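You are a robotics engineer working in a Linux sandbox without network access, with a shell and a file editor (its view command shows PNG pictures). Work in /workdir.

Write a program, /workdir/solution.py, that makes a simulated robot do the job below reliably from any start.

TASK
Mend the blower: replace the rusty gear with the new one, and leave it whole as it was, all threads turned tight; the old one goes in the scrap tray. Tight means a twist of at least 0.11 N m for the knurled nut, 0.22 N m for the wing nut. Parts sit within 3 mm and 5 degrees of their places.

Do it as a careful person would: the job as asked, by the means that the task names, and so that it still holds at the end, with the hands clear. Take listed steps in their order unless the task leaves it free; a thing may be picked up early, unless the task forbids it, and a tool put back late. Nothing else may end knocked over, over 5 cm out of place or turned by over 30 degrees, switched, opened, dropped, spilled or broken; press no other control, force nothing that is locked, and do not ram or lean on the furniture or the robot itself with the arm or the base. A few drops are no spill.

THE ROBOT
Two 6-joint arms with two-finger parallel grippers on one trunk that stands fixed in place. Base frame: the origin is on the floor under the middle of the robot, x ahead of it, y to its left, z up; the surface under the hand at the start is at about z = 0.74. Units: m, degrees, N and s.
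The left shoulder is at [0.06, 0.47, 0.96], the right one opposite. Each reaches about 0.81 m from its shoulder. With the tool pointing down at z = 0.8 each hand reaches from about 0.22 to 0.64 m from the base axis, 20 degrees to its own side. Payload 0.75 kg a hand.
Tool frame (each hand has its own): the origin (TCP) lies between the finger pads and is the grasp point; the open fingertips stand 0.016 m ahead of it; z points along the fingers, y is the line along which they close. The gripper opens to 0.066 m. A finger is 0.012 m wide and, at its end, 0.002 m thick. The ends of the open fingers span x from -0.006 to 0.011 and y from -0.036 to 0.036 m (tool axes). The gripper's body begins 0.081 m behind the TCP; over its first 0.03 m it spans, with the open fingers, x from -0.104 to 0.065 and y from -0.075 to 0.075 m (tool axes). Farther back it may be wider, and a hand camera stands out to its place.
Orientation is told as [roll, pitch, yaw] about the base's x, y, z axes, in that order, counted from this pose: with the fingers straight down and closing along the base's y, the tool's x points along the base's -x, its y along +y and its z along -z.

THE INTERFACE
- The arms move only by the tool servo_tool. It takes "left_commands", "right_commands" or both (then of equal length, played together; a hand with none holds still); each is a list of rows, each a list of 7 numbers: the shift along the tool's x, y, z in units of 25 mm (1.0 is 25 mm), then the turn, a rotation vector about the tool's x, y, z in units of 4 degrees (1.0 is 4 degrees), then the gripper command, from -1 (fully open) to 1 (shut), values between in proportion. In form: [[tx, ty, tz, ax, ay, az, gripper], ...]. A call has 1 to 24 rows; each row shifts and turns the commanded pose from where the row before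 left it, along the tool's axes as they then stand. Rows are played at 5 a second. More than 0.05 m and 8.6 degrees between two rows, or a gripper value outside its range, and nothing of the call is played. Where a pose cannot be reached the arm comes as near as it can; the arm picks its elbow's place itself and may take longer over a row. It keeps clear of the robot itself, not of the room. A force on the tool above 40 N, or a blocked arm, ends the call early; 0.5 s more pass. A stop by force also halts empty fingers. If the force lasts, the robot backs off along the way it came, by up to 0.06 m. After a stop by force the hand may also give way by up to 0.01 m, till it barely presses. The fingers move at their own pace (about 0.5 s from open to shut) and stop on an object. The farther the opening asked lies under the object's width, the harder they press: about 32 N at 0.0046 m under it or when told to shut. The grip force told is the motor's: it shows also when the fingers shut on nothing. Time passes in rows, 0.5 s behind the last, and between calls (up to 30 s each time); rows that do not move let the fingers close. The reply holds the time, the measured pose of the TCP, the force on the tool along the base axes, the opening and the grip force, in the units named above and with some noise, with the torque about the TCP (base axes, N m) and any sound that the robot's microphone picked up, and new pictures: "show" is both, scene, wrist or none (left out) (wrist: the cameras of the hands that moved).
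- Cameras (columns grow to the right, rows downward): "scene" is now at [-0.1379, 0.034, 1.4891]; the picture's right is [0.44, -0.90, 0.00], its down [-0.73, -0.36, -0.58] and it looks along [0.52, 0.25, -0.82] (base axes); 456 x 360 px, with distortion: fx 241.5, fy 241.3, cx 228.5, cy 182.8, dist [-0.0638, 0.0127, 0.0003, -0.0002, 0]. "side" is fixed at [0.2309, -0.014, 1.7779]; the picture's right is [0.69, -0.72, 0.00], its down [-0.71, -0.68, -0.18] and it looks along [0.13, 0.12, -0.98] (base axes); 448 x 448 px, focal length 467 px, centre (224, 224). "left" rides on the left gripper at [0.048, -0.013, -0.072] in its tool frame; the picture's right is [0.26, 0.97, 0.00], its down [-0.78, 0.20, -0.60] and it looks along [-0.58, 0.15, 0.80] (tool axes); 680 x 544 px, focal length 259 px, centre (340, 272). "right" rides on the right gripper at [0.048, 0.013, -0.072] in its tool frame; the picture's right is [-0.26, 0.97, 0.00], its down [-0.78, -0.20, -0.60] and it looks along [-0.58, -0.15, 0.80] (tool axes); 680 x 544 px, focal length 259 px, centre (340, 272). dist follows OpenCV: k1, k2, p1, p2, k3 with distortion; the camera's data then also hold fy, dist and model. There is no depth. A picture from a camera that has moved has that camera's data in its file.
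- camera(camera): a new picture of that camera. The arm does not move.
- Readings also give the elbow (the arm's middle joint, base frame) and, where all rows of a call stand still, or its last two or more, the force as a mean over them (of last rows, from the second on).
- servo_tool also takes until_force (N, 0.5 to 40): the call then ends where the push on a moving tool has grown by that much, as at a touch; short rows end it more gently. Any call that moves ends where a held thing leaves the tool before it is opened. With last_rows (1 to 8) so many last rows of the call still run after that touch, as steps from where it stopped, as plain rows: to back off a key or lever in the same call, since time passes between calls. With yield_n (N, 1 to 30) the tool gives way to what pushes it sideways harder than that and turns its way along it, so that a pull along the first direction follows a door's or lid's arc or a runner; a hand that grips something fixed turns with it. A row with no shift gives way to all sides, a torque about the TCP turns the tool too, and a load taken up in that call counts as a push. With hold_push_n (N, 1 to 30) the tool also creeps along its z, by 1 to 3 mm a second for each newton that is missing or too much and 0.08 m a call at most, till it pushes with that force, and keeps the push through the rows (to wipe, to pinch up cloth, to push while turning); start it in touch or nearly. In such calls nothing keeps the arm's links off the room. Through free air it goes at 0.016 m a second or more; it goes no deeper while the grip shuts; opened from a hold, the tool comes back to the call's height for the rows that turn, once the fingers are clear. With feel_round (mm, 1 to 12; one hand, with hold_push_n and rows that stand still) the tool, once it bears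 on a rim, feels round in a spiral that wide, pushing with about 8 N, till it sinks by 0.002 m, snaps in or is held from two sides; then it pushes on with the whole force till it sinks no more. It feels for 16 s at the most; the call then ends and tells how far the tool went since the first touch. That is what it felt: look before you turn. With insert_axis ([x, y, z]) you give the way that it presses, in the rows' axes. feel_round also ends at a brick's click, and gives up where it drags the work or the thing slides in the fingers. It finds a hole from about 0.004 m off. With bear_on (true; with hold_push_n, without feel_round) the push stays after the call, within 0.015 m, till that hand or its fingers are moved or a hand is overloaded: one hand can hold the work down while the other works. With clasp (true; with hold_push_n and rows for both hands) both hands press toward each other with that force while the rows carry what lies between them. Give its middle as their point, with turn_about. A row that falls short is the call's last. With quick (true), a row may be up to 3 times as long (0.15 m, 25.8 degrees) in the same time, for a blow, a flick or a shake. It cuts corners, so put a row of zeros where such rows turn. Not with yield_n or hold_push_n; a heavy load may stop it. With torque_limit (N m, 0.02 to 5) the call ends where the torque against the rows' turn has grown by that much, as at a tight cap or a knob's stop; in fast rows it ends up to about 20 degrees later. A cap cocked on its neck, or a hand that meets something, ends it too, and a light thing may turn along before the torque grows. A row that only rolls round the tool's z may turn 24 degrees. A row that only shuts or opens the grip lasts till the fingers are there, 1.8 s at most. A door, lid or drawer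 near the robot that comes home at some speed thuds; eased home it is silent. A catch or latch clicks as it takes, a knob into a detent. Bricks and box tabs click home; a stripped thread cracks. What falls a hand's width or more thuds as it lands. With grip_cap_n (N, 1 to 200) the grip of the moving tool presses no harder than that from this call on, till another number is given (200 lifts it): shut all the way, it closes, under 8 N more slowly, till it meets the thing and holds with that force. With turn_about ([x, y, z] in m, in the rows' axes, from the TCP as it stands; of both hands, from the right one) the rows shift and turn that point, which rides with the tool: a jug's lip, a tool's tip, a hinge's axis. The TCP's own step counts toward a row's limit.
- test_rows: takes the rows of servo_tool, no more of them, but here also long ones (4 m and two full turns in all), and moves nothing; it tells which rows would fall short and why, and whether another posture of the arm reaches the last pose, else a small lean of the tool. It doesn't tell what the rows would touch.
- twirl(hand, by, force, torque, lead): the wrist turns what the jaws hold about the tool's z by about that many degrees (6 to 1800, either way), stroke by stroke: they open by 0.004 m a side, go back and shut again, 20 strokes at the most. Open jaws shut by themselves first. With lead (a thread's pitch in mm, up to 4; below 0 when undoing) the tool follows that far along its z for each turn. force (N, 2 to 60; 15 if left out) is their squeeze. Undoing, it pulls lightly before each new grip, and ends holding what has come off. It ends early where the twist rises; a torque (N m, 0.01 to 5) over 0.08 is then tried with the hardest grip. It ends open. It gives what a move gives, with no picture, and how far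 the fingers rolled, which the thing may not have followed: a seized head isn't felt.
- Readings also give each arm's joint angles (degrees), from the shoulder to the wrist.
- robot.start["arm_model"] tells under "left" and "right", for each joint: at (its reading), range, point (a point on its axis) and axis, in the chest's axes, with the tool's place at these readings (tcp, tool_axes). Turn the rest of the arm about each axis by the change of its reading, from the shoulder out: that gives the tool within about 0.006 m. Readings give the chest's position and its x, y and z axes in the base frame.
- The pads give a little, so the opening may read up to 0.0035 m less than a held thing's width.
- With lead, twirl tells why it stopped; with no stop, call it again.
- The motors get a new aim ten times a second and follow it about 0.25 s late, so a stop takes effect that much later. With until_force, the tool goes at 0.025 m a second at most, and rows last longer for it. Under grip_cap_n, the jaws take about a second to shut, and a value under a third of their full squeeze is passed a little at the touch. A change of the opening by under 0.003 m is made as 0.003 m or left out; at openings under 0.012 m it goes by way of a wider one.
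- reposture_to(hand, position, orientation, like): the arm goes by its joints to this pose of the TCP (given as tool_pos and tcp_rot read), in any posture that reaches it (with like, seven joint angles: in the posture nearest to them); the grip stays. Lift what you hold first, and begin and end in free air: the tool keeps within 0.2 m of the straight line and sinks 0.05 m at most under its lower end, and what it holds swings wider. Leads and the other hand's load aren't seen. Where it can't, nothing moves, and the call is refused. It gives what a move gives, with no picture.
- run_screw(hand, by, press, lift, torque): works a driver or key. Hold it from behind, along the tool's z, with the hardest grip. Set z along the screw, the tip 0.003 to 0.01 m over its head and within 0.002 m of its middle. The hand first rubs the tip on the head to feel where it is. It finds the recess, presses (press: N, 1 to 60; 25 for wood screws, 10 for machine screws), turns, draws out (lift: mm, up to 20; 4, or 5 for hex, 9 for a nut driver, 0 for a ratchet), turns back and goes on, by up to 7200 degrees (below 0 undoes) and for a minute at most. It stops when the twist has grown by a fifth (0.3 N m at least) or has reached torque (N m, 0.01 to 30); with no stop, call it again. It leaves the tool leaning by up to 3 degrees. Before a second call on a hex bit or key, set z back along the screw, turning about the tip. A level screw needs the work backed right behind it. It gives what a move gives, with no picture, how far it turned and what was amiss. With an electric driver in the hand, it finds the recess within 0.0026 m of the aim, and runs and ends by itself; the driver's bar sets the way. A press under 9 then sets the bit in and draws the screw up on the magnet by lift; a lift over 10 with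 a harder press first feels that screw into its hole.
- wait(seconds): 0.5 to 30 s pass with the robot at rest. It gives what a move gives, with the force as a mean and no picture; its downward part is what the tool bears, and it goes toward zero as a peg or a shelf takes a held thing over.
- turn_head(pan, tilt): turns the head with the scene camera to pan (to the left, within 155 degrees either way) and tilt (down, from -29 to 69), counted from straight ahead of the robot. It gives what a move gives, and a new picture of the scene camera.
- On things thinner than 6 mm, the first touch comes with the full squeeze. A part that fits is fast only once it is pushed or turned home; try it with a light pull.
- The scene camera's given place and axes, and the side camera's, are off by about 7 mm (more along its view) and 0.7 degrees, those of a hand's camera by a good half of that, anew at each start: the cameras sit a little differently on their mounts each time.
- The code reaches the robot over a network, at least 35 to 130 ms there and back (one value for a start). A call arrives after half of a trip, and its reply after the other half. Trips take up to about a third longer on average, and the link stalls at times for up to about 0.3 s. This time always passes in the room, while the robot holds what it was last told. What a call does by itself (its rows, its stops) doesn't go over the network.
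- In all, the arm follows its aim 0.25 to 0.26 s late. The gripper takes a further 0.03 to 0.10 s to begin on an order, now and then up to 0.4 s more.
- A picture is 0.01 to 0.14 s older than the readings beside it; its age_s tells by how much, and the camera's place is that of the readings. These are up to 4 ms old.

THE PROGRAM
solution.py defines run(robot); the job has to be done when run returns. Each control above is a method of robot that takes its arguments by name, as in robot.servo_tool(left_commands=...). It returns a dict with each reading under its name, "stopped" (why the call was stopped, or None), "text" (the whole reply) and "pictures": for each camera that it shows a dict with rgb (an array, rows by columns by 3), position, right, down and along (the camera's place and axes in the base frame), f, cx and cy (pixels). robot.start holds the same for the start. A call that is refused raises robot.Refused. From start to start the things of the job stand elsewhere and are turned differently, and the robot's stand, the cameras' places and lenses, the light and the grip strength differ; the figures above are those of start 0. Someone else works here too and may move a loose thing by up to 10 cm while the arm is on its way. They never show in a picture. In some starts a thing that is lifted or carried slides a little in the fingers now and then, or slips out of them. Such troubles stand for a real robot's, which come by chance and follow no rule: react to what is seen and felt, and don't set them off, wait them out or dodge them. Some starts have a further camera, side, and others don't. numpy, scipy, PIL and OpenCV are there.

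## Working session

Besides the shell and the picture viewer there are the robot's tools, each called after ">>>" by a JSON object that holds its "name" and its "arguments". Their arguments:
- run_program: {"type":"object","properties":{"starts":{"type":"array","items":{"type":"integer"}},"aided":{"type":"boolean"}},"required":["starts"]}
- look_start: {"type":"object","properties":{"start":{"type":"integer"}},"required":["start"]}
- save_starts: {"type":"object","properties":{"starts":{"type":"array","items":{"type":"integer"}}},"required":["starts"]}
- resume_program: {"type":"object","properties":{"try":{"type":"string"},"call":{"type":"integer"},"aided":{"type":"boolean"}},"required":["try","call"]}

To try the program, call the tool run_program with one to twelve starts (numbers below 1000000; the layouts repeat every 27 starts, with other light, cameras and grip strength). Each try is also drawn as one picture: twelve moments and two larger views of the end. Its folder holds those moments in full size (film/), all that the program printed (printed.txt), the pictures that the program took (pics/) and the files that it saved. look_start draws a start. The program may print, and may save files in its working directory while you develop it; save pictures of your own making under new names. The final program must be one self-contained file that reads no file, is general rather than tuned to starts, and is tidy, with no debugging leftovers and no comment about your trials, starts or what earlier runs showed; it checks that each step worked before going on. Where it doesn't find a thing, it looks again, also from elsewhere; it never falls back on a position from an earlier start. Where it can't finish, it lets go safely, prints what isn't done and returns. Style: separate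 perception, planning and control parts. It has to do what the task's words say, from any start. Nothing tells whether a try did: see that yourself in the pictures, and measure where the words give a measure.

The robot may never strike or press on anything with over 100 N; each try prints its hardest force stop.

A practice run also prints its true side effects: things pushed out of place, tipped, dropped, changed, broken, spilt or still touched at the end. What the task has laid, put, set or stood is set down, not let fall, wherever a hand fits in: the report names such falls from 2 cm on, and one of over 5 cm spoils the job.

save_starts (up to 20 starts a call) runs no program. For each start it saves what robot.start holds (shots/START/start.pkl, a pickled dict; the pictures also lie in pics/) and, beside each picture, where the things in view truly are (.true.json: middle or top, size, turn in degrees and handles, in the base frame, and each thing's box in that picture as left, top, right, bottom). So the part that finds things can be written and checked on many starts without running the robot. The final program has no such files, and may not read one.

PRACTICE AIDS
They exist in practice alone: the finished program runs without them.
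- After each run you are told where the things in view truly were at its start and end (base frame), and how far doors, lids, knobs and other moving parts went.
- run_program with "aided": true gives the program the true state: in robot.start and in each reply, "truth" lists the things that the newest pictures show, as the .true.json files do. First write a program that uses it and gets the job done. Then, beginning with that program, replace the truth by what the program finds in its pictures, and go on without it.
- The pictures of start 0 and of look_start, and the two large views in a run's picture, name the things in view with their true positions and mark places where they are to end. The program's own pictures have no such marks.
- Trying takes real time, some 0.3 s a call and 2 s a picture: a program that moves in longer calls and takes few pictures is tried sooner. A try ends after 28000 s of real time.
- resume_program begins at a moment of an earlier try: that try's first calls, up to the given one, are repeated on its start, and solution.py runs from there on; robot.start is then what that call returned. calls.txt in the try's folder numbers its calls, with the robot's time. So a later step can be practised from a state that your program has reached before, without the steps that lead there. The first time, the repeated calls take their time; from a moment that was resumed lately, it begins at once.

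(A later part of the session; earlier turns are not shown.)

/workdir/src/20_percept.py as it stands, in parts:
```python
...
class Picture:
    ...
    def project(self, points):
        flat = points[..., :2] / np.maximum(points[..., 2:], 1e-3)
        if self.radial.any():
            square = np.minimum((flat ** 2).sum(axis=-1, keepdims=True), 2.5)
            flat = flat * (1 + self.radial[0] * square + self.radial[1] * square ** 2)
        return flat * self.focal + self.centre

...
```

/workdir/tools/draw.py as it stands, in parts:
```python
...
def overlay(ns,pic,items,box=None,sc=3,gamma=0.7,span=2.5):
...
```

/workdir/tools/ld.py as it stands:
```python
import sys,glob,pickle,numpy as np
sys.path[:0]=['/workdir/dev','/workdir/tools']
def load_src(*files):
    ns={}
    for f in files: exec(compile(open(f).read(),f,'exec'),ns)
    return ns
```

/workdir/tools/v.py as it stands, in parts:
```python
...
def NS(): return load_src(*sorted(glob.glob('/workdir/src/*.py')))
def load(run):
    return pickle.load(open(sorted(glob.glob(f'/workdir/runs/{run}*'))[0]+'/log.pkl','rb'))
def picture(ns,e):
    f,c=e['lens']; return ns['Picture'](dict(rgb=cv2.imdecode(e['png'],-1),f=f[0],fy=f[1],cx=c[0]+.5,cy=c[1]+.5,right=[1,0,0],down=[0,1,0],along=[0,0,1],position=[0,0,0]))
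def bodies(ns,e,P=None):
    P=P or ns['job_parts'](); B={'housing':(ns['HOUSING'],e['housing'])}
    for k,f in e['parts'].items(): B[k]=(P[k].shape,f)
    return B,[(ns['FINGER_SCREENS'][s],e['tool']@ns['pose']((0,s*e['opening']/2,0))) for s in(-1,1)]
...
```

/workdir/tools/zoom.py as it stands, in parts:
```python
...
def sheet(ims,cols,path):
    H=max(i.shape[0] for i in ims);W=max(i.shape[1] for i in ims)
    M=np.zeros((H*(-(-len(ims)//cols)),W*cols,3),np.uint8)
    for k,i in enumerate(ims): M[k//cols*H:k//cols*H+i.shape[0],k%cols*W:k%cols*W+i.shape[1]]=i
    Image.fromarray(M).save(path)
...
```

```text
   #201 rusty gear (held) sup 0.80 len 284 col 0.76 d [0.2 0.  0.2] [-0.  -0.1  0.2] at [320.3 137.2  21.2] yaw -43.2 tilt 0.9
    lower False n=6 miss [-0.6 -1.1 -2.3 -0. ] tool [316.3 135.7  42.1] sw -6 lean 0.5 op 14.8 push 11.6 Tz 0.10
   #202 rusty gear sup 0.69 len 265 col 0.73 d [ 0.1  0.3 -0.4] [-0.   0.  -0.4] at [316.8 136.    4.5] yaw -43.6 tilt 0.0
   #203 scrap tray sup 0.72 len 388 col 0.64 d [-0.1  0.3  0.1] [ 0.  -0.1  0.1] at [317.6 135.9  -1.5] yaw -132.9 tilt 0.1
   #204 rusty gear sup 0.61 len 99 col 0.72 d [-0.  -0.1 -4. ] [-0.   0.   0.3] at [316.8 135.9   0.5] yaw -43.3 tilt 0.0
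Done: put the rusty gear in the scrap tray.
SAVED s16 call 1268 t 1564.8
Done: clear the hands.

start 11: the program ran to its end; ended at 1065 s after 934 calls; force stops 4, the hardest at 49 N; side effects: fb bridge is still touched; picture: runs/054_start11/film.png
truly, at the start (base frame, m): blower housing middle [0.419, 0.138, 0.81], turned -39.0 degrees; new gear middle [0.416, 0.411, 0.757], turned -157.0 degrees; crank wheel middle [0.373, 0.175, 0.836], turned -39.0 degrees; gear bridge middle [0.397, 0.155, 0.83], turned -39.0 degrees; crank middle [0.349, 0.146, 0.886], turned -129.0 degrees; knurled nut middle [0.373, 0.175, 0.879], turned -39.0 degrees; wing nut middle [0.337, 0.204, 0.846], turned -39.0 degrees; wing nut middle [0.458, 0.106, 0.846], turned -39.0 degrees; rusty gear middle [0.404, 0.15, 0.808], turned -39.0 degrees; tray top [0.423, -0.139, 0.744], turned -59.0 degrees; scrap tray middle [0.423, -0.139, 0.754], turned -59.0 degrees
truly, at the end (base frame, m): blower housing middle [0.403, 0.149, 0.81], turned -39.0 degrees; new gear middle [0.388, 0.161, 0.808], turned 130.0 degrees; crank wheel middle [0.357, 0.187, 0.836], turned -38.0 degrees; gear bridge middle [0.327, 0.465, 1.063], turned 0.0 degrees; crank middle [0.512, 0.322, 0.769], turned -77.0 degrees; knurled nut middle [0.385, 0.314, 0.748], turned 127.0 degrees; wing nut middle [0.324, 0.324, 0.752], turned 87.0 degrees; wing nut middle [0.501, 0.447, 0.752], turned 116.0 degrees; rusty gear middle [0.338, -0.016, 0.757], turned -16.0 degrees; tray top [0.423, -0.139, 0.744], turned -59.0 degrees
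5 col 0.61 d [ 1.1  1.  -0.2] [-1.9  1.   1.4] at [ -7.1  -0.9 108.6] yaw 0.2 tilt 12.3
    lift True tool [ -2.   -0.7 111.9] sw 4 lean 10.0 op 36.9 push 10.6 Tz 0.85
Trouble: the gear bridge has swung round in the fingers.
SAVED t02 call 897 t 1020.1
 recover [call 897 t 1020]
    lift True tool [ -4.1  -1.3 115.9] sw 2 lean 9.2 op 36.6 push -20.6 Tz -0.23
   [908] stopped in row 9 (left hand): the force on the tool passed its limit at 40 N (the readings are from after the  []
Trouble: the left arm was stopped on its way.
SAVED t03 call 908 t 1030.9
 recover [call 908 t 1031]
 park [call 908 t 1031]
   [909] stopped in row 5 (left hand): the force on the tool passed its limit at 41 N (the readings are from after the  []
Trouble: the left arm was stopped on its way.
SAVED t04 call 909 t 1032.4
 recover [call 909 t 1032]
 park [call 909 t 1032]
   #132 gear bridge (held) sup 0.45 len 386 col 0.60 d [ 1.9 -0.  -1.7] [-2.7 -0.5 -2.1] at [-25.    0.3 198.1] yaw -1.2 tilt 19.6
   #134 gear bridge (held) sup 0.96 len 880 col 0.63 d [ 1.9  0.3 -1.2] [-2.  -0.5 -1.6] at [-232.6  297.    16.4] yaw 48.4 tilt 1.5
    lower False n=1 miss [ -5.4  -0.6 -16.3   0.2] tool [-225.4  304.8   23.5] sw 59 lean 22.6 op 37.2 push 13.7 Tz -0.10
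Trouble: the gear bridge did not come to stand.
SAVED t05 call 917 t 1043.3
 recover [call 917 t 1043]
 park [call 917 t 1043]
   #135 gear bridge (held) sup 0.92 len 841 col 0.62 d [ 0.1  0.  -0. ] [-0.1 -0.   0. ] at [-227.1  302.3  193.8] yaw 49.4 tilt 6.6
   #137 gear bridge (held) sup 0.97 len 894 col 0.63 d [-0.1 -0.   0.1] [ 0.1 -0.   0.1] at [-234.3  294.2   16.6] yaw 47.5 tilt 1.1
    lower False n=1 miss [ -4.1  -0.4 -16.3   0.1] tool [-226.1  303.7   23.6] sw 62 lean 22.6 op 37.1 push 8.7 Tz 0.04
Trouble: the gear bridge did not come to stand.
SAVED t06 call 924 t 1051.1
 recover [call 924 t 1051]
 park [call 924 t 1051]
   #138 gear bridge (held) sup 0.91 len 826 col 0.63 d [ 0.1  0.  -0. ] [-0.1 -0.   0. ] at [-227.4  300.7  194.3] yaw 47.1 tilt 5.1
   #140 gear bridge (held) sup 0.96 len 880 col 0.64 d [-0.1 -0.   0.1] [0.  0.  0.1] at [-233.8  295.1   16.8] yaw 47.9 tilt 1.1
    lower False n=1 miss [ -4.   -0.4 -16.5   0.5] tool [-226.1  303.5   23.7] sw 66 lean 22.6 op 37.1 push 11.8 Tz 0.03
Trouble: the gear bridge did not come to stand.
Not done: put on the gear bridge; put on the outer wing nut; put on the inner wing nut; put on the crank; put on the knurled nut; put the rusty gear in the scrap tray; clear the hands.

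start 12: the program ran to its end; ended at 1324 s after 893 calls; force stops 0; side effects: none; picture: runs/054_start12/film.png
truly, at the start (base frame, m): blower housing middle [0.431, 0.091, 0.81], turned -92.0 degrees; new gear middle [0.344, 0.308, 0.757], turned 155.0 degrees; crank wheel middle [0.433, 0.151, 0.836], turned -92.0 degrees; gear bridge middle [0.432, 0.119, 0.83], turned -92.0 degrees; crank middle [0.395, 0.152, 0.886], turned 178.0 degrees; knurled nut middle [0.433, 0.151, 0.879], turned -92.0 degrees; wing nut middle [0.435, 0.197, 0.846], turned -92.0 degrees; wing nut middle [0.429, 0.041, 0.846], turned -92.0 degrees; rusty gear middle [0.432, 0.11, 0.808], turned -92.0 degrees; tray top [0.428, -0.215, 0.744], turned -115.0 degrees; scrap tray middle [0.428, -0.215, 0.754], turned -115.0 degrees
truly, at the end (base frame, m): blower housing middle [0.431, 0.091, 0.81], turned -92.0 degrees; new gear middle [0.431, 0.11, 0.808], turned -83.0 degrees; crank wheel middle [0.433, 0.151, 0.836], turned -91.0 degrees; gear bridge middle [0.37, 0.153, 0.796], turned -98.0 degrees; crank middle [0.471, 0.388, 0.769], turned 137.0 degrees; knurled nut middle [0.435, 0.313, 0.748], turned 90.0 degrees; wing nut middle [0.304, 0.224, 0.752], turned -102.0 degrees; wing nut middle [0.302, -0.015, 0.752], turned 152.0 degrees; rusty gear middle [0.296, -0.087, 0.757], turned 111.0 degrees; tray top [0.428, -0.215, 0.744], turned -115.0 degrees; scrap tray middle [0.428, -0.215, 0.754], turned -115.0 degrees
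4 housing doubt 50 sup 0.70 len 696 [ 0.1 -0.3 -0.3] [ 0.1 -0.1  0.3] cpu 2.0
   #135 housing doubt 0.1 sup 0.72 len 806 [0.2 1.  0.2] [ 0.  -0.1 -0.1] cpu 0.1
   #135 housing doubt 3 sup 0.72 len 804 [0.2 1.  0.2] [-0.  -0.  -0.1] cpu 0.1
   #135 housing doubt 15 sup 0.72 len 817 [0.2 1.  0.2] [-0.  -0.  -0.1] cpu 4.0
   #135 housing doubt 50 sup 0.72 len 804 [0.2 1.  0.2] [-0.  -0.  -0.1] cpu 3.4
 find gear bridge [call 825 t 1095]
   #136 gear bridge REJECTED sup 0.56 len 7 col 0.02 d [15.9 -0.1  0.1] [  0.   -0.  -11.7] at [7.  8.2 0.2] yaw -12.3 tilt 0.0
   #137 search gear bridge False 0.07  cpu 1.4
   #138 search gear bridge False 0.09  cpu 1.4
   #139 search gear bridge False 0.09  cpu 5.4
   #140 search gear bridge False 0.09  cpu 5.5
   #141 search gear bridge False 0.29  cpu 5.6
   #142 search gear bridge False 0.07  cpu 5.6
   #143 search gear bridge False 0.08  cpu 5.5
Trouble: the gear bridge was not found.
SAVED t03 call 843 t 1162.0
 recover [call 843 t 1162]
 find_fallen gear bridge [call 844 t 1169]
   #144 housing doubt 0.1 sup 0.88 len 992 [ 0.1 -0.6 -0.5] [-0.  -0.1  0.1] cpu 0.1
   #144 gear bridge REJECTED sup 0.14 len 21 col 0.16 d [-0.  -0.   0.1] [-0.  -0.3 -0.1] at [-8.  -0.  86.1] yaw -1.0 tilt 0.3
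 find gear bridge [call 850 t 1184]
   #145 gear bridge REJECTED sup 0.00 len 0 col -1.00 d [0. 0. 0.] [0. 0. 0.] at [-8.8  2.8  0.1] yaw -0.5 tilt 0.0
   #146 search gear bridge False 0.31  cpu 1.4
   #147 search gear bridge False 0.24  cpu 1.4
   #148 search gear bridge False 0.08  cpu 5.6
   #149 search gear bridge False 0.20  cpu 5.2
   #150 search gear bridge False 0.17  cpu 5.2
   #151 search gear bridge False 0.26  cpu 5.4
   #152 search gear bridge False 0.08  cpu 5.5
 find gear bridge [call 871 t 1252]
   #153 gear bridge REJECTED sup 0.58 len 9 col 0.04 d [15.9 -0.   0.1] [  0.   -0.  -12.1] at [7.3 8.7 0.1] yaw -13.0 tilt 0.0
   #154 search gear bridge False 0.07  cpu 1.4
   #155 search gear bridge False 0.09  cpu 1.5
   #156 search gear bridge False 0.09  cpu 5.2
   #157 search gear bridge False 0.09  cpu 5.5
   #158 search gear bridge False 0.28  cpu 5.4
   #159 search gear bridge False 0.07  cpu 5.4
   #160 search gear bridge False 0.08  cpu 4.9
Trouble: the gear bridge was not found.
SAVED t04 call 890 t 1314.2
 recover [call 890 t 1314]
Not done: put on the gear bridge; put on the outer wing nut; put on the inner wing nut; put on the crank; put on the knurled nut; put the rusty gear in the scrap tray; clear the hands.

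start 13: the program ran to its end; ended at 704 s after 568 calls; force stops 3, the hardest at 40 N; side effects: none; picture: runs/054_start13/film.png
truly, at the start (base frame, m): blower housing middle [0.387, 0.048, 0.81], turned -123.0 degrees; new gear middle [0.417, 0.334, 0.757], turned -32.0 degrees; crank wheel middle [0.419, 0.098, 0.836], turned -123.0 degrees; gear bridge middle [0.402, 0.071, 0.83], turned -123.0 degrees; crank middle [0.387, 0.119, 0.886], turned 147.0 degrees; knurled nut middle [0.419, 0.098, 0.879], turned -123.0 degrees; wing nut middle [0.444, 0.137, 0.846], turned -123.0 degrees; wing nut middle [0.36, 0.006, 0.846], turned -123.0 degrees; rusty gear middle [0.397, 0.064, 0.808], turned -123.0 degrees; tray top [0.388, -0.219, 0.744], turned -96.0 degrees; scrap tray middle [0.388, -0.219, 0.754], turned -96.0 degrees; blower leaflet middle [0.722, -0.047, 0.873], turned -87.0 degrees
truly, at the end (base frame, m): blower housing middle [0.387, 0.048, 0.81], turned -122.0 degrees; new gear middle [0.417, 0.334, 0.757], turned -32.0 degrees; crank wheel middle [0.381, 0.452, 0.774], turned -78.0 degrees; gear bridge middle [0.521, 0.401, 0.744], turned -69.0 degrees; crank middle [0.295, 0.248, 0.769], turned 136.0 degrees; knurled nut middle [0.42, 0.249, 0.748], turned 57.0 degrees; wing nut middle [0.479, 0.238, 0.752], turned -83.0 degrees; wing nut middle [0.34, 0.311, 0.752], turned -89.0 degrees; rusty gear middle [0.428, 0.551, 0.757], turned -168.0 degrees; tray top [0.388, -0.219, 0.744], turned -96.0 degrees; scrap tray middle [0.388, -0.219, 0.754], turned -96.0 degrees
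usty gear sup 0.71 len 229 col 0.78 d [ 0.  -0.1 -0.2] [-0.3 -0.3  0.3] at [ 0.5 -0.1 52.3] yaw 0.3 tilt 0.6
    lower True n=2 miss [ 0.7  0.3  0.3 -0. ] tool [ 1.  -0.2 88.5] sw 106 lean 0.5 op 30.2 push 0.6 Tz -0.03
    settle True n=0 miss [ 0.7  0.3  0.3 -0. ] tool [ 1.  -0.2 88.5] sw 106 lean 0.5 op 30.2 push 0.6 Tz -0.03
    grip 15.0 sq 32.9
    lift True tool [ 1.4 -0.5 92.4] sw 106 lean 0.2 op 15.0 push -12.0 Tz -0.01
    lift True tool [ -0.1  -1.3 139.6] sw 106 lean 0.6 op 15.0 push -11.1 Tz -0.10
 park right [call 538 t 661]
   #76 rusty gear (held) sup 0.83 len 307 col 0.70 d [ 0.2  0.3 -0.3] [ 0.8 -0.1 -0.6] at [ -1.8  -2.2 160.5] yaw -0.7 tilt 1.5
   [543]  ['left hand out of reach, approached as far as the arm can: row 7 (row 7: joint 2 at its end (1 is at the shoulder); short by 0.018 m and 0.0 degrees)']
Trouble: the left arm was stopped on its way.
SAVED t02 call 543 t 669.9
 recover [call 543 t 670]
 park [call 543 t 670]
   [544] stopped in row 5 (left hand): the force on the tool passed its limit at 40 N (the readings are from after the  []
Trouble: the left arm was stopped on its way.
SAVED t03 call 544 t 671.4
 recover [call 544 t 671]
 park [call 544 t 671]
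   [545] stopped in row 5 (left hand): the force on the tool passed its limit at 40 N (the readings are from after the  []
Trouble: the left arm was stopped on its way.
SAVED t04 call 545 t 672.9
 recover [call 545 t 673]
 park [call 545 t 673]
   [546] stopped in row 5 (left hand): the force on the tool passed its limit at 40 N (the readings are from after the  []
Trouble: the left arm was stopped on its way.
SAVED t05 call 546 t 674.4
 recover [call 546 t 674]
 park [call 546 t 674]
   #78 rusty gear (held) sup 0.60 len 221 col 0.42 d [-0.1  0.  -0.3] [ 0.1  0.1 -0. ] at [ 78.6 212.1 171.5] yaw -108.5 tilt 48.6
   #80 rusty gear (held) sup 0.84 len 307 col 0.42 d [0.3 0.  0.4] [-0.1 -0.1  0.1] at [-428.1 -235.6   21.9] yaw -45.1 tilt 0.4
    lower False n=5 miss [-0.  -0.2 -0.5  0.2] tool [-428.2 -234.5   36.7] sw -1 lean 0.3 op 15.0 push 7.3 Tz 0.03
   #81 rusty gear sup 0.73 len 296 col 0.38 d [ 0.3 -0.1 -0.2] [-0.  -0.1 -0. ] at [-428.1 -234.9    0.6] yaw -45.7 tilt 0.1
SAVED t06 call 565 t 699.5
 recover [call 565 t 700]
Not done: take off the rusty gear; put on the new gear; put on the crank wheel; put on the gear bridge; put on the outer wing nut; put on the inner wing nut; put on the crank; put on the knurled nut; put the rusty gear in the scrap tray; clear the hands.
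```

```bash
cd /workdir; cat tools/tr.sh; for s in 1 2 3 4 5 6 8 9 10 11 12 13; do echo "== $s: gates $(grep -c pass_gate runs/054_start$s/printed.txt) rej $(grep -c REJECTED runs/054_start$s/printed.txt)"; grep -n "Trouble\|Traceback" runs/054_start$s/printed.txt | cut -c1-100; done
```

```text
#!/bin/bash
# troubles of runs
for d in /workdir/runs/$1*; do echo "== $(basename $d)"; grep -nE "Trouble|REJECTED|^   \[[0-9]+\]|Not done|Traceback|Error|search|doubt (3|15|50)|survey" $d/printed.txt | grep -vE "torque grew by|it sank and bears" | cut -c1-${2:-190} | awk '{k=$0; gsub(/[0-9.\-]+/,"",k); if(k!=p) print; p=k}' | head -${3:-30}; done
== 1: gates 7 rej 0
262:Trouble: the fingers did not close on the rusty gear as they should.
277:Trouble: the fingers did not close on the rusty gear as they should.
310:Trouble: the fingers did not close on the new gear as they should.
== 2: gates 8 rej 0
707:Trouble: the crank does not go onto its pins.
== 3: gates 7 rej 0
299:Trouble: the fingers did not close on the new gear as they should.
== 4: gates 7 rej 0
246:Trouble: the hand did not get down to the gear bridge.
458:Trouble: the outer wing nut slipped out of the fingers.
== 5: gates 7 rej 0
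203:Trouble: the hand did not get down to the outer wing nut.
== 6: gates 8 rej 0
688:Trouble: the crank does not go onto its pins.
712:Trouble: the left arm was stopped on its way.
715:Trouble: the crank slipped out of the fingers.
835:Trouble: the crank does not go onto its pins.
== 8: gates 7 rej 0
211:Trouble: the left arm was stopped on its way.
214:Trouble: the outer wing nut slipped out of the fingers.
622:Trouble: the left arm was stopped on its way.
625:Trouble: the knurled nut slipped out of the fingers.
== 9: gates 9 rej 0
690:Trouble: the crank does not go onto its pins.
816:Trouble: the crank does not go onto its pins.
945:Trouble: the crank does not go onto its pins.
== 10: gates 7 rej 2
304:Trouble: the crank wheel is not where it was.
== 11: gates 5 rej 4
222:Trouble: the left arm was stopped on its way.
225:Trouble: the outer wing nut slipped out of the fingers.
453:Trouble: the gear bridge has swung round in the fingers.
458:Trouble: the left arm was stopped on its way.
463:Trouble: the left arm was stopped on its way.
470:Trouble: the gear bridge did not come to stand.
477:Trouble: the gear bridge did not come to stand.
484:Trouble: the gear bridge did not come to stand.
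== 12: gates 2 rej 8
316:Trouble: the crank wheel is not where it was.
383:Trouble: the left arm was stopped on its way.
386:Trouble: the gear bridge slipped out of the fingers.
428:Trouble: the gear bridge was not found.
452:Trouble: the gear bridge was not found.
== 13: gates 0 rej 1
144:Trouble: the left arm was stopped on its way.
147:Trouble: the inner wing nut slipped out of the fingers.
271:Trouble: the left arm was stopped on its way.
276:Trouble: the left arm was stopped on its way.
281:Trouble: the left arm was stopped on its way.
286:Trouble: the left arm was stopped on its way.
```

```bash
cd /workdir; for s in 1 2 3 4 5 6 8 9 10; do echo "== $s"; grep "crank wheel sup" runs/054_start$s/printed.txt | awk '/at \[-(39|40|41)/' | tail -n +3 | cut -c1-150; done; cat tools/v.py; cat tools/zc.py; cat tools/sub.py
```

```text
== 1
   #110 crank wheel sup 0.67 len 338 col 0.78 d [-0.2 -0.2  0.5] [-0.3  0.3  0. ] at [-40.2  -0.2  62.3] yaw -0.0 tilt 0.4
   #169 crank wheel sup 0.72 len 276 col 0.60 d [ 0.  -0.1  0. ] [ 0.1 -0.4 -0.1] at [-40.1  -0.2  62.4] yaw -0.1 tilt 0.1
== 2
   #74 crank wheel sup 0.78 len 429 col 0.77 d [ 1.4  0.7 -3.3] [-0.1  0.1 -0.6] at [-417.6   87.2    0.6] yaw 51.2 tilt 0.2
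   #91 crank wheel sup 0.75 len 402 col 0.83 d [-0.2 -0.1 -0.6] [ 0.1 -0.1 -0. ] at [-417.3   87.2   -0. ] yaw 51.2 tilt 0.1
   #92 crank wheel sup 0.86 len 480 col 0.77 d [-0.2 -0.   0.7] [-0.   0.1 -0.2] at [-417.4   87.1    0.7] yaw 51.0 tilt 0.1
   #93 crank wheel sup 0.74 len 565 col 0.71 d [-0.3  0.3 -1.2] [-0.2 -0.1 -0. ] at [-417.8   87.    -0.5] yaw 51.0 tilt 0.2
   #100 crank wheel sup 0.77 len 412 col 0.78 d [-0.1 -0.3  0.4] [-0.  -0.6 -0. ] at [-40.1  -0.3  62. ] yaw -1.3 tilt 0.6
   #172 crank wheel sup 0.82 len 353 col 0.61 d [ 0.1 -0.1  0.1] [-0.1  0.5 -0. ] at [-40.   -0.3  62.1] yaw -1.4 tilt 0.2
   #214 crank wheel sup 0.64 len 248 col 0.67 d [ 0.   0.1 -0. ] [-0.2  0.4 -0.2] at [-40.   -0.3  62. ] yaw -1.5 tilt 0.4
== 3
   #115 crank wheel sup 0.73 len 342 col 0.75 d [-0.  -0.1  0.1] [-0.3  0.1 -0. ] at [-40.   -0.1  60.9] yaw -0.8 tilt 0.3
   #182 crank wheel sup 0.73 len 289 col 0.61 d [ 0.1 -0.1  0.2] [ 0.2  0.5 -0.6] at [-39.9  -0.2  61.1] yaw -1.4 tilt 0.5
== 4
   #114 crank wheel sup 0.79 len 356 col 0.77 d [-0.1 -0.2 -1.3] [-0.2  0.4  0.3] at [-40.1  -0.2  62.3] yaw -0.1 tilt 0.4
   #179 crank wheel sup 0.75 len 285 col 0.63 d [ 0.1 -0.1 -0.6] [ 0.2 -0.4 -0.2] at [-40.   -0.3  61.8] yaw -0.3 tilt 0.0
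== 5
   #105 crank wheel sup 0.65 len 339 col 0.76 d [-0.1 -0.1  0.5] [0.1 0.1 0.7] at [-40.1  -0.1  61. ] yaw 0.6 tilt 0.1
   #165 crank wheel sup 0.66 len 274 col 0.59 d [0.1 0.  0.6] [ 0.   0.4 -0.3] at [-40.   -0.1  61.6] yaw 0.4 tilt 0.4
== 6
   #103 crank wheel sup 0.68 len 340 col 0.80 d [-0.3  0.   0.9] [-0.1  0.2 -0.3] at [-40.3   0.   61.8] yaw -0.2 tilt 0.3
   #167 crank wheel sup 0.55 len 198 col 0.63 d [-0.   0.  -0.5] [0.3 0.3 2.2] at [-40.3   0.   61.3] yaw 2.0 tilt 0.6
   #208 crank wheel sup 0.63 len 190 col 0.74 d [-0.1 -0.   0.3] [-0.3 -0.3 -1. ] at [-40.4   0.   61.6] yaw 1.0 tilt 0.3
   #214 crank wheel sup 0.56 len 197 col 0.72 d [-0.  -0.   0.3] [-0.3 -0.7 -9.1] at [-40.4   0.   61.9] yaw -8.1 tilt 0.6
== 8
   #106 crank wheel sup 0.74 len 354 col 0.81 d [-0.2 -0.2  0.8] [-0.  -0.   0.5] at [-40.2   0.2  61.1] yaw -89.0 tilt 0.0
   #165 crank wheel sup 0.75 len 270 col 0.58 d [0.1 0.1 0.4] [-0.2  0.   0.2] at [-40.    0.   61.5] yaw -88.9 tilt 0.2
== 9
   #77 crank wheel sup 0.79 len 421 col 0.77 d [0.9 0.1 0.5] [ 0.2 -0.  -0.2] at [-400.9 -173.1    0.5] yaw 37.7 tilt 0.2
   #96 crank wheel sup 0.66 len 385 col 0.82 d [-0.   0.8 -0.8] [ 0.1 -0.1 -0.2] at [-401.  -174.3   -0.4] yaw 37.7 tilt 0.1
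   #97 crank wheel sup 0.79 len 412 col 0.77 d [-0.6 -0.1  1.2] [ 0.1 -0.  -0.2] at [-401.4 -174.7    0.8] yaw 37.5 tilt 0.1
   #98 crank wheel sup 0.69 len 473 col 0.71 d [-0.1 -0.1 -0.3] [ 0.1 -0.2 -0.1] at [-401.5 -174.9    0.4] yaw 37.4 tilt 0.2
   #105 crank wheel sup 0.65 len 293 col 0.79 d [-0.1 -0.2  1.3] [  0.5   0.3 -36. ] at [-40.2  -0.1  61.7] yaw -36.0 tilt 0.5
   #165 crank wheel sup 0.68 len 276 col 0.64 d [ 0.1 -0.   0.2] [-0.5 -0.1 36.4] at [-40.1  -0.1  61.8] yaw 0.3 tilt 0.2
   #208 crank wheel sup 0.59 len 227 col 0.63 d [-0.   0.   0.1] [ 0.1 -0.1  8.7] at [-40.1  -0.1  61.9] yaw 9.1 tilt 0.1
   #248 crank wheel sup 0.57 len 204 col 0.64 d [-0.   0.   0.2] [ -0.1  -0.2 -18.1] at [-40.1  -0.1  62.1] yaw -9.0 tilt 0.1
== 10
   #103 crank wheel sup 0.68 len 311 col 0.78 d [ 0.2 -0.2  1.2] [ 0.4 -0.2  0.4] at [-39.8   0.2  61.1] yaw 88.8 tilt 0.5
   #165 crank wheel sup 0.63 len 222 col 0.63 d [ 0.  -0.   0.3] [-0.5  0.2  0.4] at [-39.8   0.2  61.4] yaw 89.2 tilt 0.0
# v.py run idx[:part] ... [sc=..] [cols=..] [raw] : overlays on logged views (new log format)
import sys,pickle,glob,numpy as np,cv2
sys.path.insert(0,'/workdir/tools')
from ld import load_src; from draw import overlay; from zoom import sheet
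def NS(): return load_src(*sorted(glob.glob('/workdir/src/*.py')))
def load(run):
    return pickle.load(open(sorted(glob.glob(f'/workdir/runs/{run}*'))[0]+'/log.pkl','rb'))
def picture(ns,e):
    f,c=e['lens']; return ns['Picture'](dict(rgb=cv2.imdecode(e['png'],-1),f=f[0],fy=f[1],cx=c[0]+.5,cy=c[1]+.5,right=[1,0,0],down=[0,1,0],along=[0,0,1],position=[0,0,0]))
def bodies(ns,e,P=None):
    P=P or ns['job_parts'](); B={'housing':(ns['HOUSING'],e['housing'])}
    for k,f in e['parts'].items(): B[k]=(P[k].shape,f)
    return B,[(ns['FINGER_SCREENS'][s],e['tool']@ns['pose']((0,s*e['opening']/2,0))) for s in(-1,1)]
if __name__=='__main__':
    ns=NS(); L=load(sys.argv[1]); a=sys.argv[2:]; kw=dict(x.split('=') for x in a if '=' in x); ims=[]; P=ns['job_parts']()
    for x in a:
        if not x.lstrip('-')[0].isdigit(): continue
        i,*only=x.split(':'); e=L[int(i)]; pic=picture(ns,e); B,F=bodies(ns,e,P)
        it=[(s,f,[b for j,b in B.items() if j!=k]+F) for k,(s,f) in B.items() if not only or any(k.startswith(o) for o in only)]
        box=(0,0,680,544)
        if only:
            Q=np.vstack([pic.project(ns['apply'](f,s.corners)) for s,f,o in it]); m=int(kw.get('m',15)); l,t=np.clip(Q.min(0)-m,0,500).astype(int); r,b=np.clip(Q.max(0)+m,[l+30,t+30],[680,544]).astype(int); box=(l,t,r,b)
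        im=overlay(ns,pic,[] if 'raw' in a else it,box,int(kw.get('sc',480))); cv2.putText(im,x,(3,14),0,0.5,(255,255,0),1); ims.append(im)
    sheet(ims,int(kw.get('cols',4)),'/workdir/out/a.png')
import sys; sys.path.insert(0,'/workdir/tools')
from v import *
ns=NS(); L=load(sys.argv[1]); P=ns['job_parts'](); ims=[]
for i in sys.argv[3:]:
    e=L[int(i)]; pic=picture(ns,e); B,F=bodies(ns,e,P)
    c=pic.project(ns['apply'](e['parts'][sys.argv[2]],(0,0,6))); l,t=(c-60).astype(int)
    it=[(s,f,[b for j,b in B.items() if j!=k]+F) for k,(s,f) in B.items()]
    for x in (it,[]):
        im=overlay(ns,pic,x,(l,t,l+120,t+120),600); cv2.putText(im,i,(3,14),0,0.5,(255,255,0),1); ims.append(im)
sheet(ims,2,'/workdir/out/a.png')
def sub(p, a, b, n=1):
    p='/workdir/src/'+p if '/' not in p else p
    s=open(p).read(); assert s.count(a)>=1, (p,a)
    if n==1: assert s.count(a)==1,(p,a,s.count(a))
    open(p,'w').write(s.replace(a,b))
def between(p, a, b, new):
    p='/workdir/src/'+p if '/' not in p else p
    s=open(p).read(); i=s.index(a); j=s.index(b,i+1) if b else len(s)
    open(p,'w').write(s[:i]+new+s[j:])
```

```bash
cd /workdir; p(){ echo "== $1 $2"; sed -n "$2p" runs/054_start$1/printed.txt | grep -v "housing doubt 0.1" | cut -c1-${3:-170}; }; p 4 450,464; p 6 704,722; p 8 204,220; p 8 616,632; p 11 215,231; p 12 376,390; p 13 138,153
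```

```text
== 4 450,464
   #143 outer wing nut (held) sup 0.85 len 402 col 0.68 d [-0.1 -0.1 -0.1] [-0.4  0.1 -0. ] at [ 68.9  -0.  109.2] yaw 23.0 tilt 2.0
    settle False n=8 miss [-0.4  0.5 -0.4 -0.5] tool [ 69.1   1.  126.9] sw 167 lean 4.0 op 17.5 push -1.1 Tz 0.03
   #144 outer wing nut (held) sup 0.86 len 414 col 0.65 d [0.  0.  0.1] [0.1 0.1 0. ] at [ 70.2   0.5 107.6] yaw 23.3 tilt 2.0
    settle False n=8 miss [ 1.  -2.8  1.  -0.8] tool [ 66.   -0.2 125.4] sw 167 lean 3.5 op 17.5 push -6.5 Tz -0.01
    lower False n=6 miss [ 0.4 -0.8  0.7 -0.5] tool [ 67.9   0.4 119.7] sw 167 lean 3.7 op 17.5 push 9.3 Tz -0.03
   [903] stopped in row 1 (left hand): the held thing left the tool; the commanded pose is now the measured one []
    lift False tool [ 68.6   1.6 132.2] sw -169 lean 4.3 op 0.0 push -1.7 Tz -0.01
Trouble: the outer wing nut slipped out of the fingers.
SAVED t02 call 903 t 1029.3
 recover [call 903 t 1029]
 find_fallen outer wing nut [call 906 t 1033]
   #145 outer wing nut sup 0.83 len 503 col 0.81 d [ 0.  -0.2 -1.6] [0.  0.2 3. ] at [70.2 -0.1 99.4] yaw 50.1 tilt 0.2
 screw_down outer wing nut [call 909 t 1036]
== 6 704,722
    lower True n=5 miss [-0.2 -0.8 -0.4  0.1] tool [-239.4 -226.5   24.5] sw 3 lean 1.3 op 41.6 push 1.0 Tz -0.04
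   #211 crank sup 0.75 len 716 col 0.82 d [ 3.5 -0.1 -0.4] [ 0.1 -0.2 -0.2] at [-235.7 -228.     1.8] yaw -32.4 tilt 0.3
    lower True n=2 miss [-0.6  0.2 -0.2 -0.3] tool [-236.  -227.4   20. ] sw 3 lean 0.4 op 41.6 push -0.5 Tz 0.02
    settle True n=0 miss [-0.6  0.2 -0.2 -0.3] tool [-236.  -227.4   20. ] sw 3 lean 0.4 op 41.6 push -0.5 Tz 0.02
    grip 31.6 sq 33.0
   #212 crank (held) sup 0.83 len 732 col 0.83 d [ 0.2  0.1 -0.4] [-1.6 -2.   0. ] at [-233.  -228.9   14.3] yaw -32.4 tilt 2.9
 put_on crank 1.040390031027755 [call 1379 t 1607]
   [1380] stopped in row 5 (left hand): the held thing left the tool; the commanded pose is now the measured one []
Trouble: the left arm was stopped on its way.
SAVED t02 call 1380 t 1609.6
 recover [call 1380 t 1610]
Trouble: the crank slipped out of the fingers.
 find_fallen crank [call 1383 t 1614]
 find crank [call 1383 t 1614]
   #213 crank sup 0.78 len 579 col 0.83 d [-1.6 -0.3 -0.7] [ 0.2 -0.2  1.1] at [-232.5 -228.2   -0.7] yaw -31.6 tilt 0.3
   #214 crank wheel sup 0.56 len 197 col 0.72 d [-0.  -0.   0.3] [-0.3 -0.7 -9.1] at [-40.4   0.   61.9] yaw -8.1 tilt 0.6
 find crank [call 1391 t 1624]
   #215 crank sup 0.77 len 586 col 0.83 d [-0.3  0.1  0. ] [ 0.2  0.1 -0.2] at [-232.6 -228.    -0.7] yaw -31.8 tilt 0.2
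== 8 204,220
    settle True n=0 miss [ 0.5 -0.2  0.4  0. ] tool [ 69.8  -0.4 119.3] sw -11 lean 0.6 op 29.8 push 0.6 Tz -0.05
    grip 17.3 sq 27.9
  unwound 2187 tool [ 70.5  -0.1 121.9] sw 169 lean 0.6 op 16.6 push 1.5 Tz -0.04 z 100.8
    lift True tool [ 69.9  -0.2 130.8] sw 169 lean 1.0 op 16.6 push -5.1 Tz -0.01
   #58 outer wing nut (held) sup 0.86 len 348 col 0.71 d [-0.5 -0.1  0. ] [-0.2 -0.4 -0.4] at [ 69.   -0.8 109.7] yaw 27.3 tilt 0.1
 park None [call 416 t 527]
   [417] stopped in row 4 (left hand): the held thing left the tool; the commanded pose is now the measured one []
Trouble: the left arm was stopped on its way.
SAVED t01 call 417 t 529.3
 recover [call 417 t 529]
Trouble: the outer wing nut slipped out of the fingers.
 find_fallen outer wing nut [call 419 t 531]
   #59 outer wing nut sup 0.83 len 469 col 0.81 d [ 0.1 -0.   0.3] [-0.4 -0.4 -0.6] at [ 70.1   0.  101.3] yaw 26.8 tilt 0.6
 unscrew outer wing nut [call 422 t 534]
   #60 outer wing nut sup 0.81 len 378 col 0.76 d [ 0.  -0.1 -0.2] [0.  0.  0.2] at [ 70.1  -0.  101.1] yaw 27.0 tilt 0.6
== 8 616,632
    lower True n=2 miss [ 1.  -1.2  0.9  0.1] tool [-144.3 -114.9   17.1] sw 76 lean 0.4 op 41.8 push 0.4 Tz 0.00
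    settle True n=3 miss [-0.   0.7  0.8  0.3] tool [-142.3 -114.2   17.2] sw 77 lean 0.2 op 41.8 push -8.5 Tz 0.00
    grip 29.0 sq 28.1
   #181 knurled nut (held) sup 0.89 len 209 col 0.81 d [ 0.4 -0.1  0.1] [0.1 0.3 0. ] at [-144.6 -115.8   11.3] yaw 172.1 tilt 0.7
 start_nut knurled nut [call 1208 t 1454]
   [1209] stopped in row 6 (left hand): the held thing left the tool; the commanded pose is now the measured one []
Trouble: the left arm was stopped on its way.
SAVED t02 call 1209 t 1455.9
 recover [call 1209 t 1456]
Trouble: the knurled nut slipped out of the fingers.
 find_fallen knurled nut [call 1212 t 1460]
 find knurled nut [call 1212 t 1460]
   #182 knurled nut sup 0.79 len 156 col 0.81 d [16.9  4.8 -0.1] [-0. -0. -0.] at [-162.5 -117.2    0.2] yaw 172.2 tilt 0.0
 find knurled nut [call 1215 t 1463]
   #183 knurled nut sup 0.84 len 172 col 0.83 d [ 0.3 -0.2 -2. ] [-0. -0.  0.] at [-162.8 -117.    -1.8] yaw 172.2 tilt 0.0
 grasp knurled nut [call 1218 t 1465]
   #184 knurled nut sup 0.89 len 256 col 0.81 d [-0.3  0.2  0.9] [-0. -0. -0.] at [-162.5 -117.3   -0.9] yaw 172.2 tilt 0.0
== 11 215,231
    settle True n=5 miss [-0.1  0.6 -1.3  0.1] tool [ 70.5  -0.4 120.8] sw -11 lean 0.2 op 30.0 push -6.7 Tz -0.01
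    grip 16.8 sq 33.0
  unwound 2146 tool [ 68.2   0.8 121.4] sw 169 lean 0.6 op 16.8 push 5.0 Tz -0.09 z 100.6
    lift True tool [ 69.5   0.4 130.6] sw 169 lean 0.5 op 2.7 push -10.6 Tz -0.10
   #59 outer wing nut (held) sup 0.48 len 99 col 0.48 d [ 0.2  0.7 -0.3] [-0.8  0.   0.7] at [ 71.7   0.5 109.6] yaw -13.6 tilt 0.9
 park None [call 445 t 550]
   [446] stopped in row 4 (left hand): the held thing left the tool; the commanded pose is now the measured one []
Trouble: the left arm was stopped on its way.
SAVED t01 call 446 t 551.5
 recover [call 446 t 552]
Trouble: the outer wing nut slipped out of the fingers.
 find_fallen outer wing nut [call 449 t 554]
   #60 outer wing nut sup 0.81 len 410 col 0.80 d [-0.2  0.   0.8] [-0.  -1.4 -2.7] at [ 69.8   0.1 101.8] yaw -16.9 tilt 1.4
 unscrew outer wing nut [call 452 t 557]
   #61 outer wing nut sup 0.81 len 429 col 0.77 d [ 0.1 -0.3 -0.4] [ 0.1  0.1 -0.5] at [ 69.8  -0.2 101.4] yaw -17.4 tilt 1.4
== 12 376,390
   #120 gear bridge sup 0.99 len 1159 col 0.79 d [0.2 0.1 0.2] [-0.1 -0.   0. ] at [-353.7   77.1   -1.1] yaw 60.7 tilt 0.1
    lower True n=2 miss [ 1.6 -0.1  0.8 -0.3] tool [-353.7   75.5   15.4] sw -31 lean 1.7 op 54.1 push 0.6 Tz -0.01
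    settle False n=8 miss [-0.9  0.2  0.7  0.2] tool [-353.5   78.    15.5] sw -32 lean 1.1 op 54.1 push -3.5 Tz -0.01
    grip 37.6 sq 33.4
   #121 gear bridge (held) sup 0.99 len 1074 col 0.75 d [-0.1  0.   0. ] [-0.2  0.  -0. ] at [-353.2   76.6    4.8] yaw 60.3 tilt 1.5
 put_on gear bridge 0.0 [call 787 t 966]
   [789] stopped in row 13 (left hand): the held thing left the tool; the commanded pose is now the measured one []
Trouble: the left arm was stopped on its way.
SAVED t02 call 789 t 972.2
 recover [call 789 t 972]
Trouble: the gear bridge slipped out of the fingers.
 find_fallen gear bridge [call 791 t 974]
   #122 housing doubt 3 sup 0.66 len 1094 [0.3 0.  0.1] [ 0.  -0.  -0.1] cpu 0.1
   #122 housing doubt 15 sup 0.66 len 1094 [0.3 0.  0.1] [ 0.  -0.  -0.1] cpu 4.8
== 13 138,153
  unwound 2232 tool [-86.1  -0.4 121.2] sw 170 lean 0.5 op 17.0 push -1.5 Tz -0.04 z 101.3
    lift True tool [-85.8   0.2 130.4] sw 169 lean 1.2 op 17.0 push -8.4 Tz 0.01
   #38 inner wing nut (held) sup 0.85 len 395 col 0.64 d [-0.4 -0.1 -0.1] [-0.1 -0.2 -0.8] at [-85.7  -0.  110.4] yaw 71.6 tilt 0.5
 park None [call 275 t 348]
   #39 inner wing nut (held) sup 0.83 len 401 col 0.56 d [-0.2 -0.1 -0.3] [-0.4  0.2 -0.1] at [-85.2  -0.2 164.7] yaw 71.4 tilt 1.0
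   [278] stopped in row 9 (left hand): the held thing left the tool; the commanded pose is now the measured one ['heard: thud']
Trouble: the left arm was stopped on its way.
SAVED t01 call 278 t 353.2
 recover [call 278 t 353]
Trouble: the inner wing nut slipped out of the fingers.
 find_fallen inner wing nut [call 280 t 355]
 find inner wing nut [call 280 t 355]
   #40 inner wing nut REJECTED sup 0.35 len 130 col 0.46 d [ 24.5 -15.2  -3.1] [-0.   0.   2.2] at [-193.7  -28.1   -3. ] yaw 39.2 tilt 0.0
   #41 search inner wing nut True 0.70 [479.34 234.95] cpu 1.7
   #42 inner wing nut sup 0.90 len 231 col 0.72 d [ 1.   0.5 -2.3] [-0.   0.   1.1] at [-189.7  -23.8   -2.2] yaw -140.3 tilt 0.1
Done: take off the inner wing nut.
```

```bash
cd /workdir; cat > tools/zw.py <<'E'
# zw.py run part z half idx... : zoom round a point on the part's axis, raw and overlay
import sys; sys.path.insert(0,'/workdir/tools')
from v import *
ns=NS(); P=ns['job_parts'](); ims=[]; part=sys.argv[1]; z=float(sys.argv[2]); h=int(sys.argv[3]); LL={}
for a in sys.argv[4:]:
    run,i=a.split('#'); L=LL.get(run) or LL.setdefault(run,load(run))
    e=L[int(i)]; pic=picture(ns,e); B,F=bodies(ns,e,P)
    c=pic.project(ns['apply'](e['parts'][part],(0,0,z))); l,t=np.clip(c-h,0,None).astype(int)
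    it=[(s,f,[b for j,b in B.items() if j!=k]+F) for k,(s,f) in B.items() if k==part]
    for x in (it,[]):
        im=overlay(ns,pic,x,(l,t,l+2*h,t+2*h),400); cv2.putText(im,a,(3,14),0,0.5,(255,255,0),1); ims.append(im)
sheet(ims,4,'/workdir/out/a.png')
E
python tools/zw.py wheel 60 60 054_start9#105 054_start9#165 054_start9#208 054_start6#167 054_start6#214 054_start2#172
```

```text
(no output)
```

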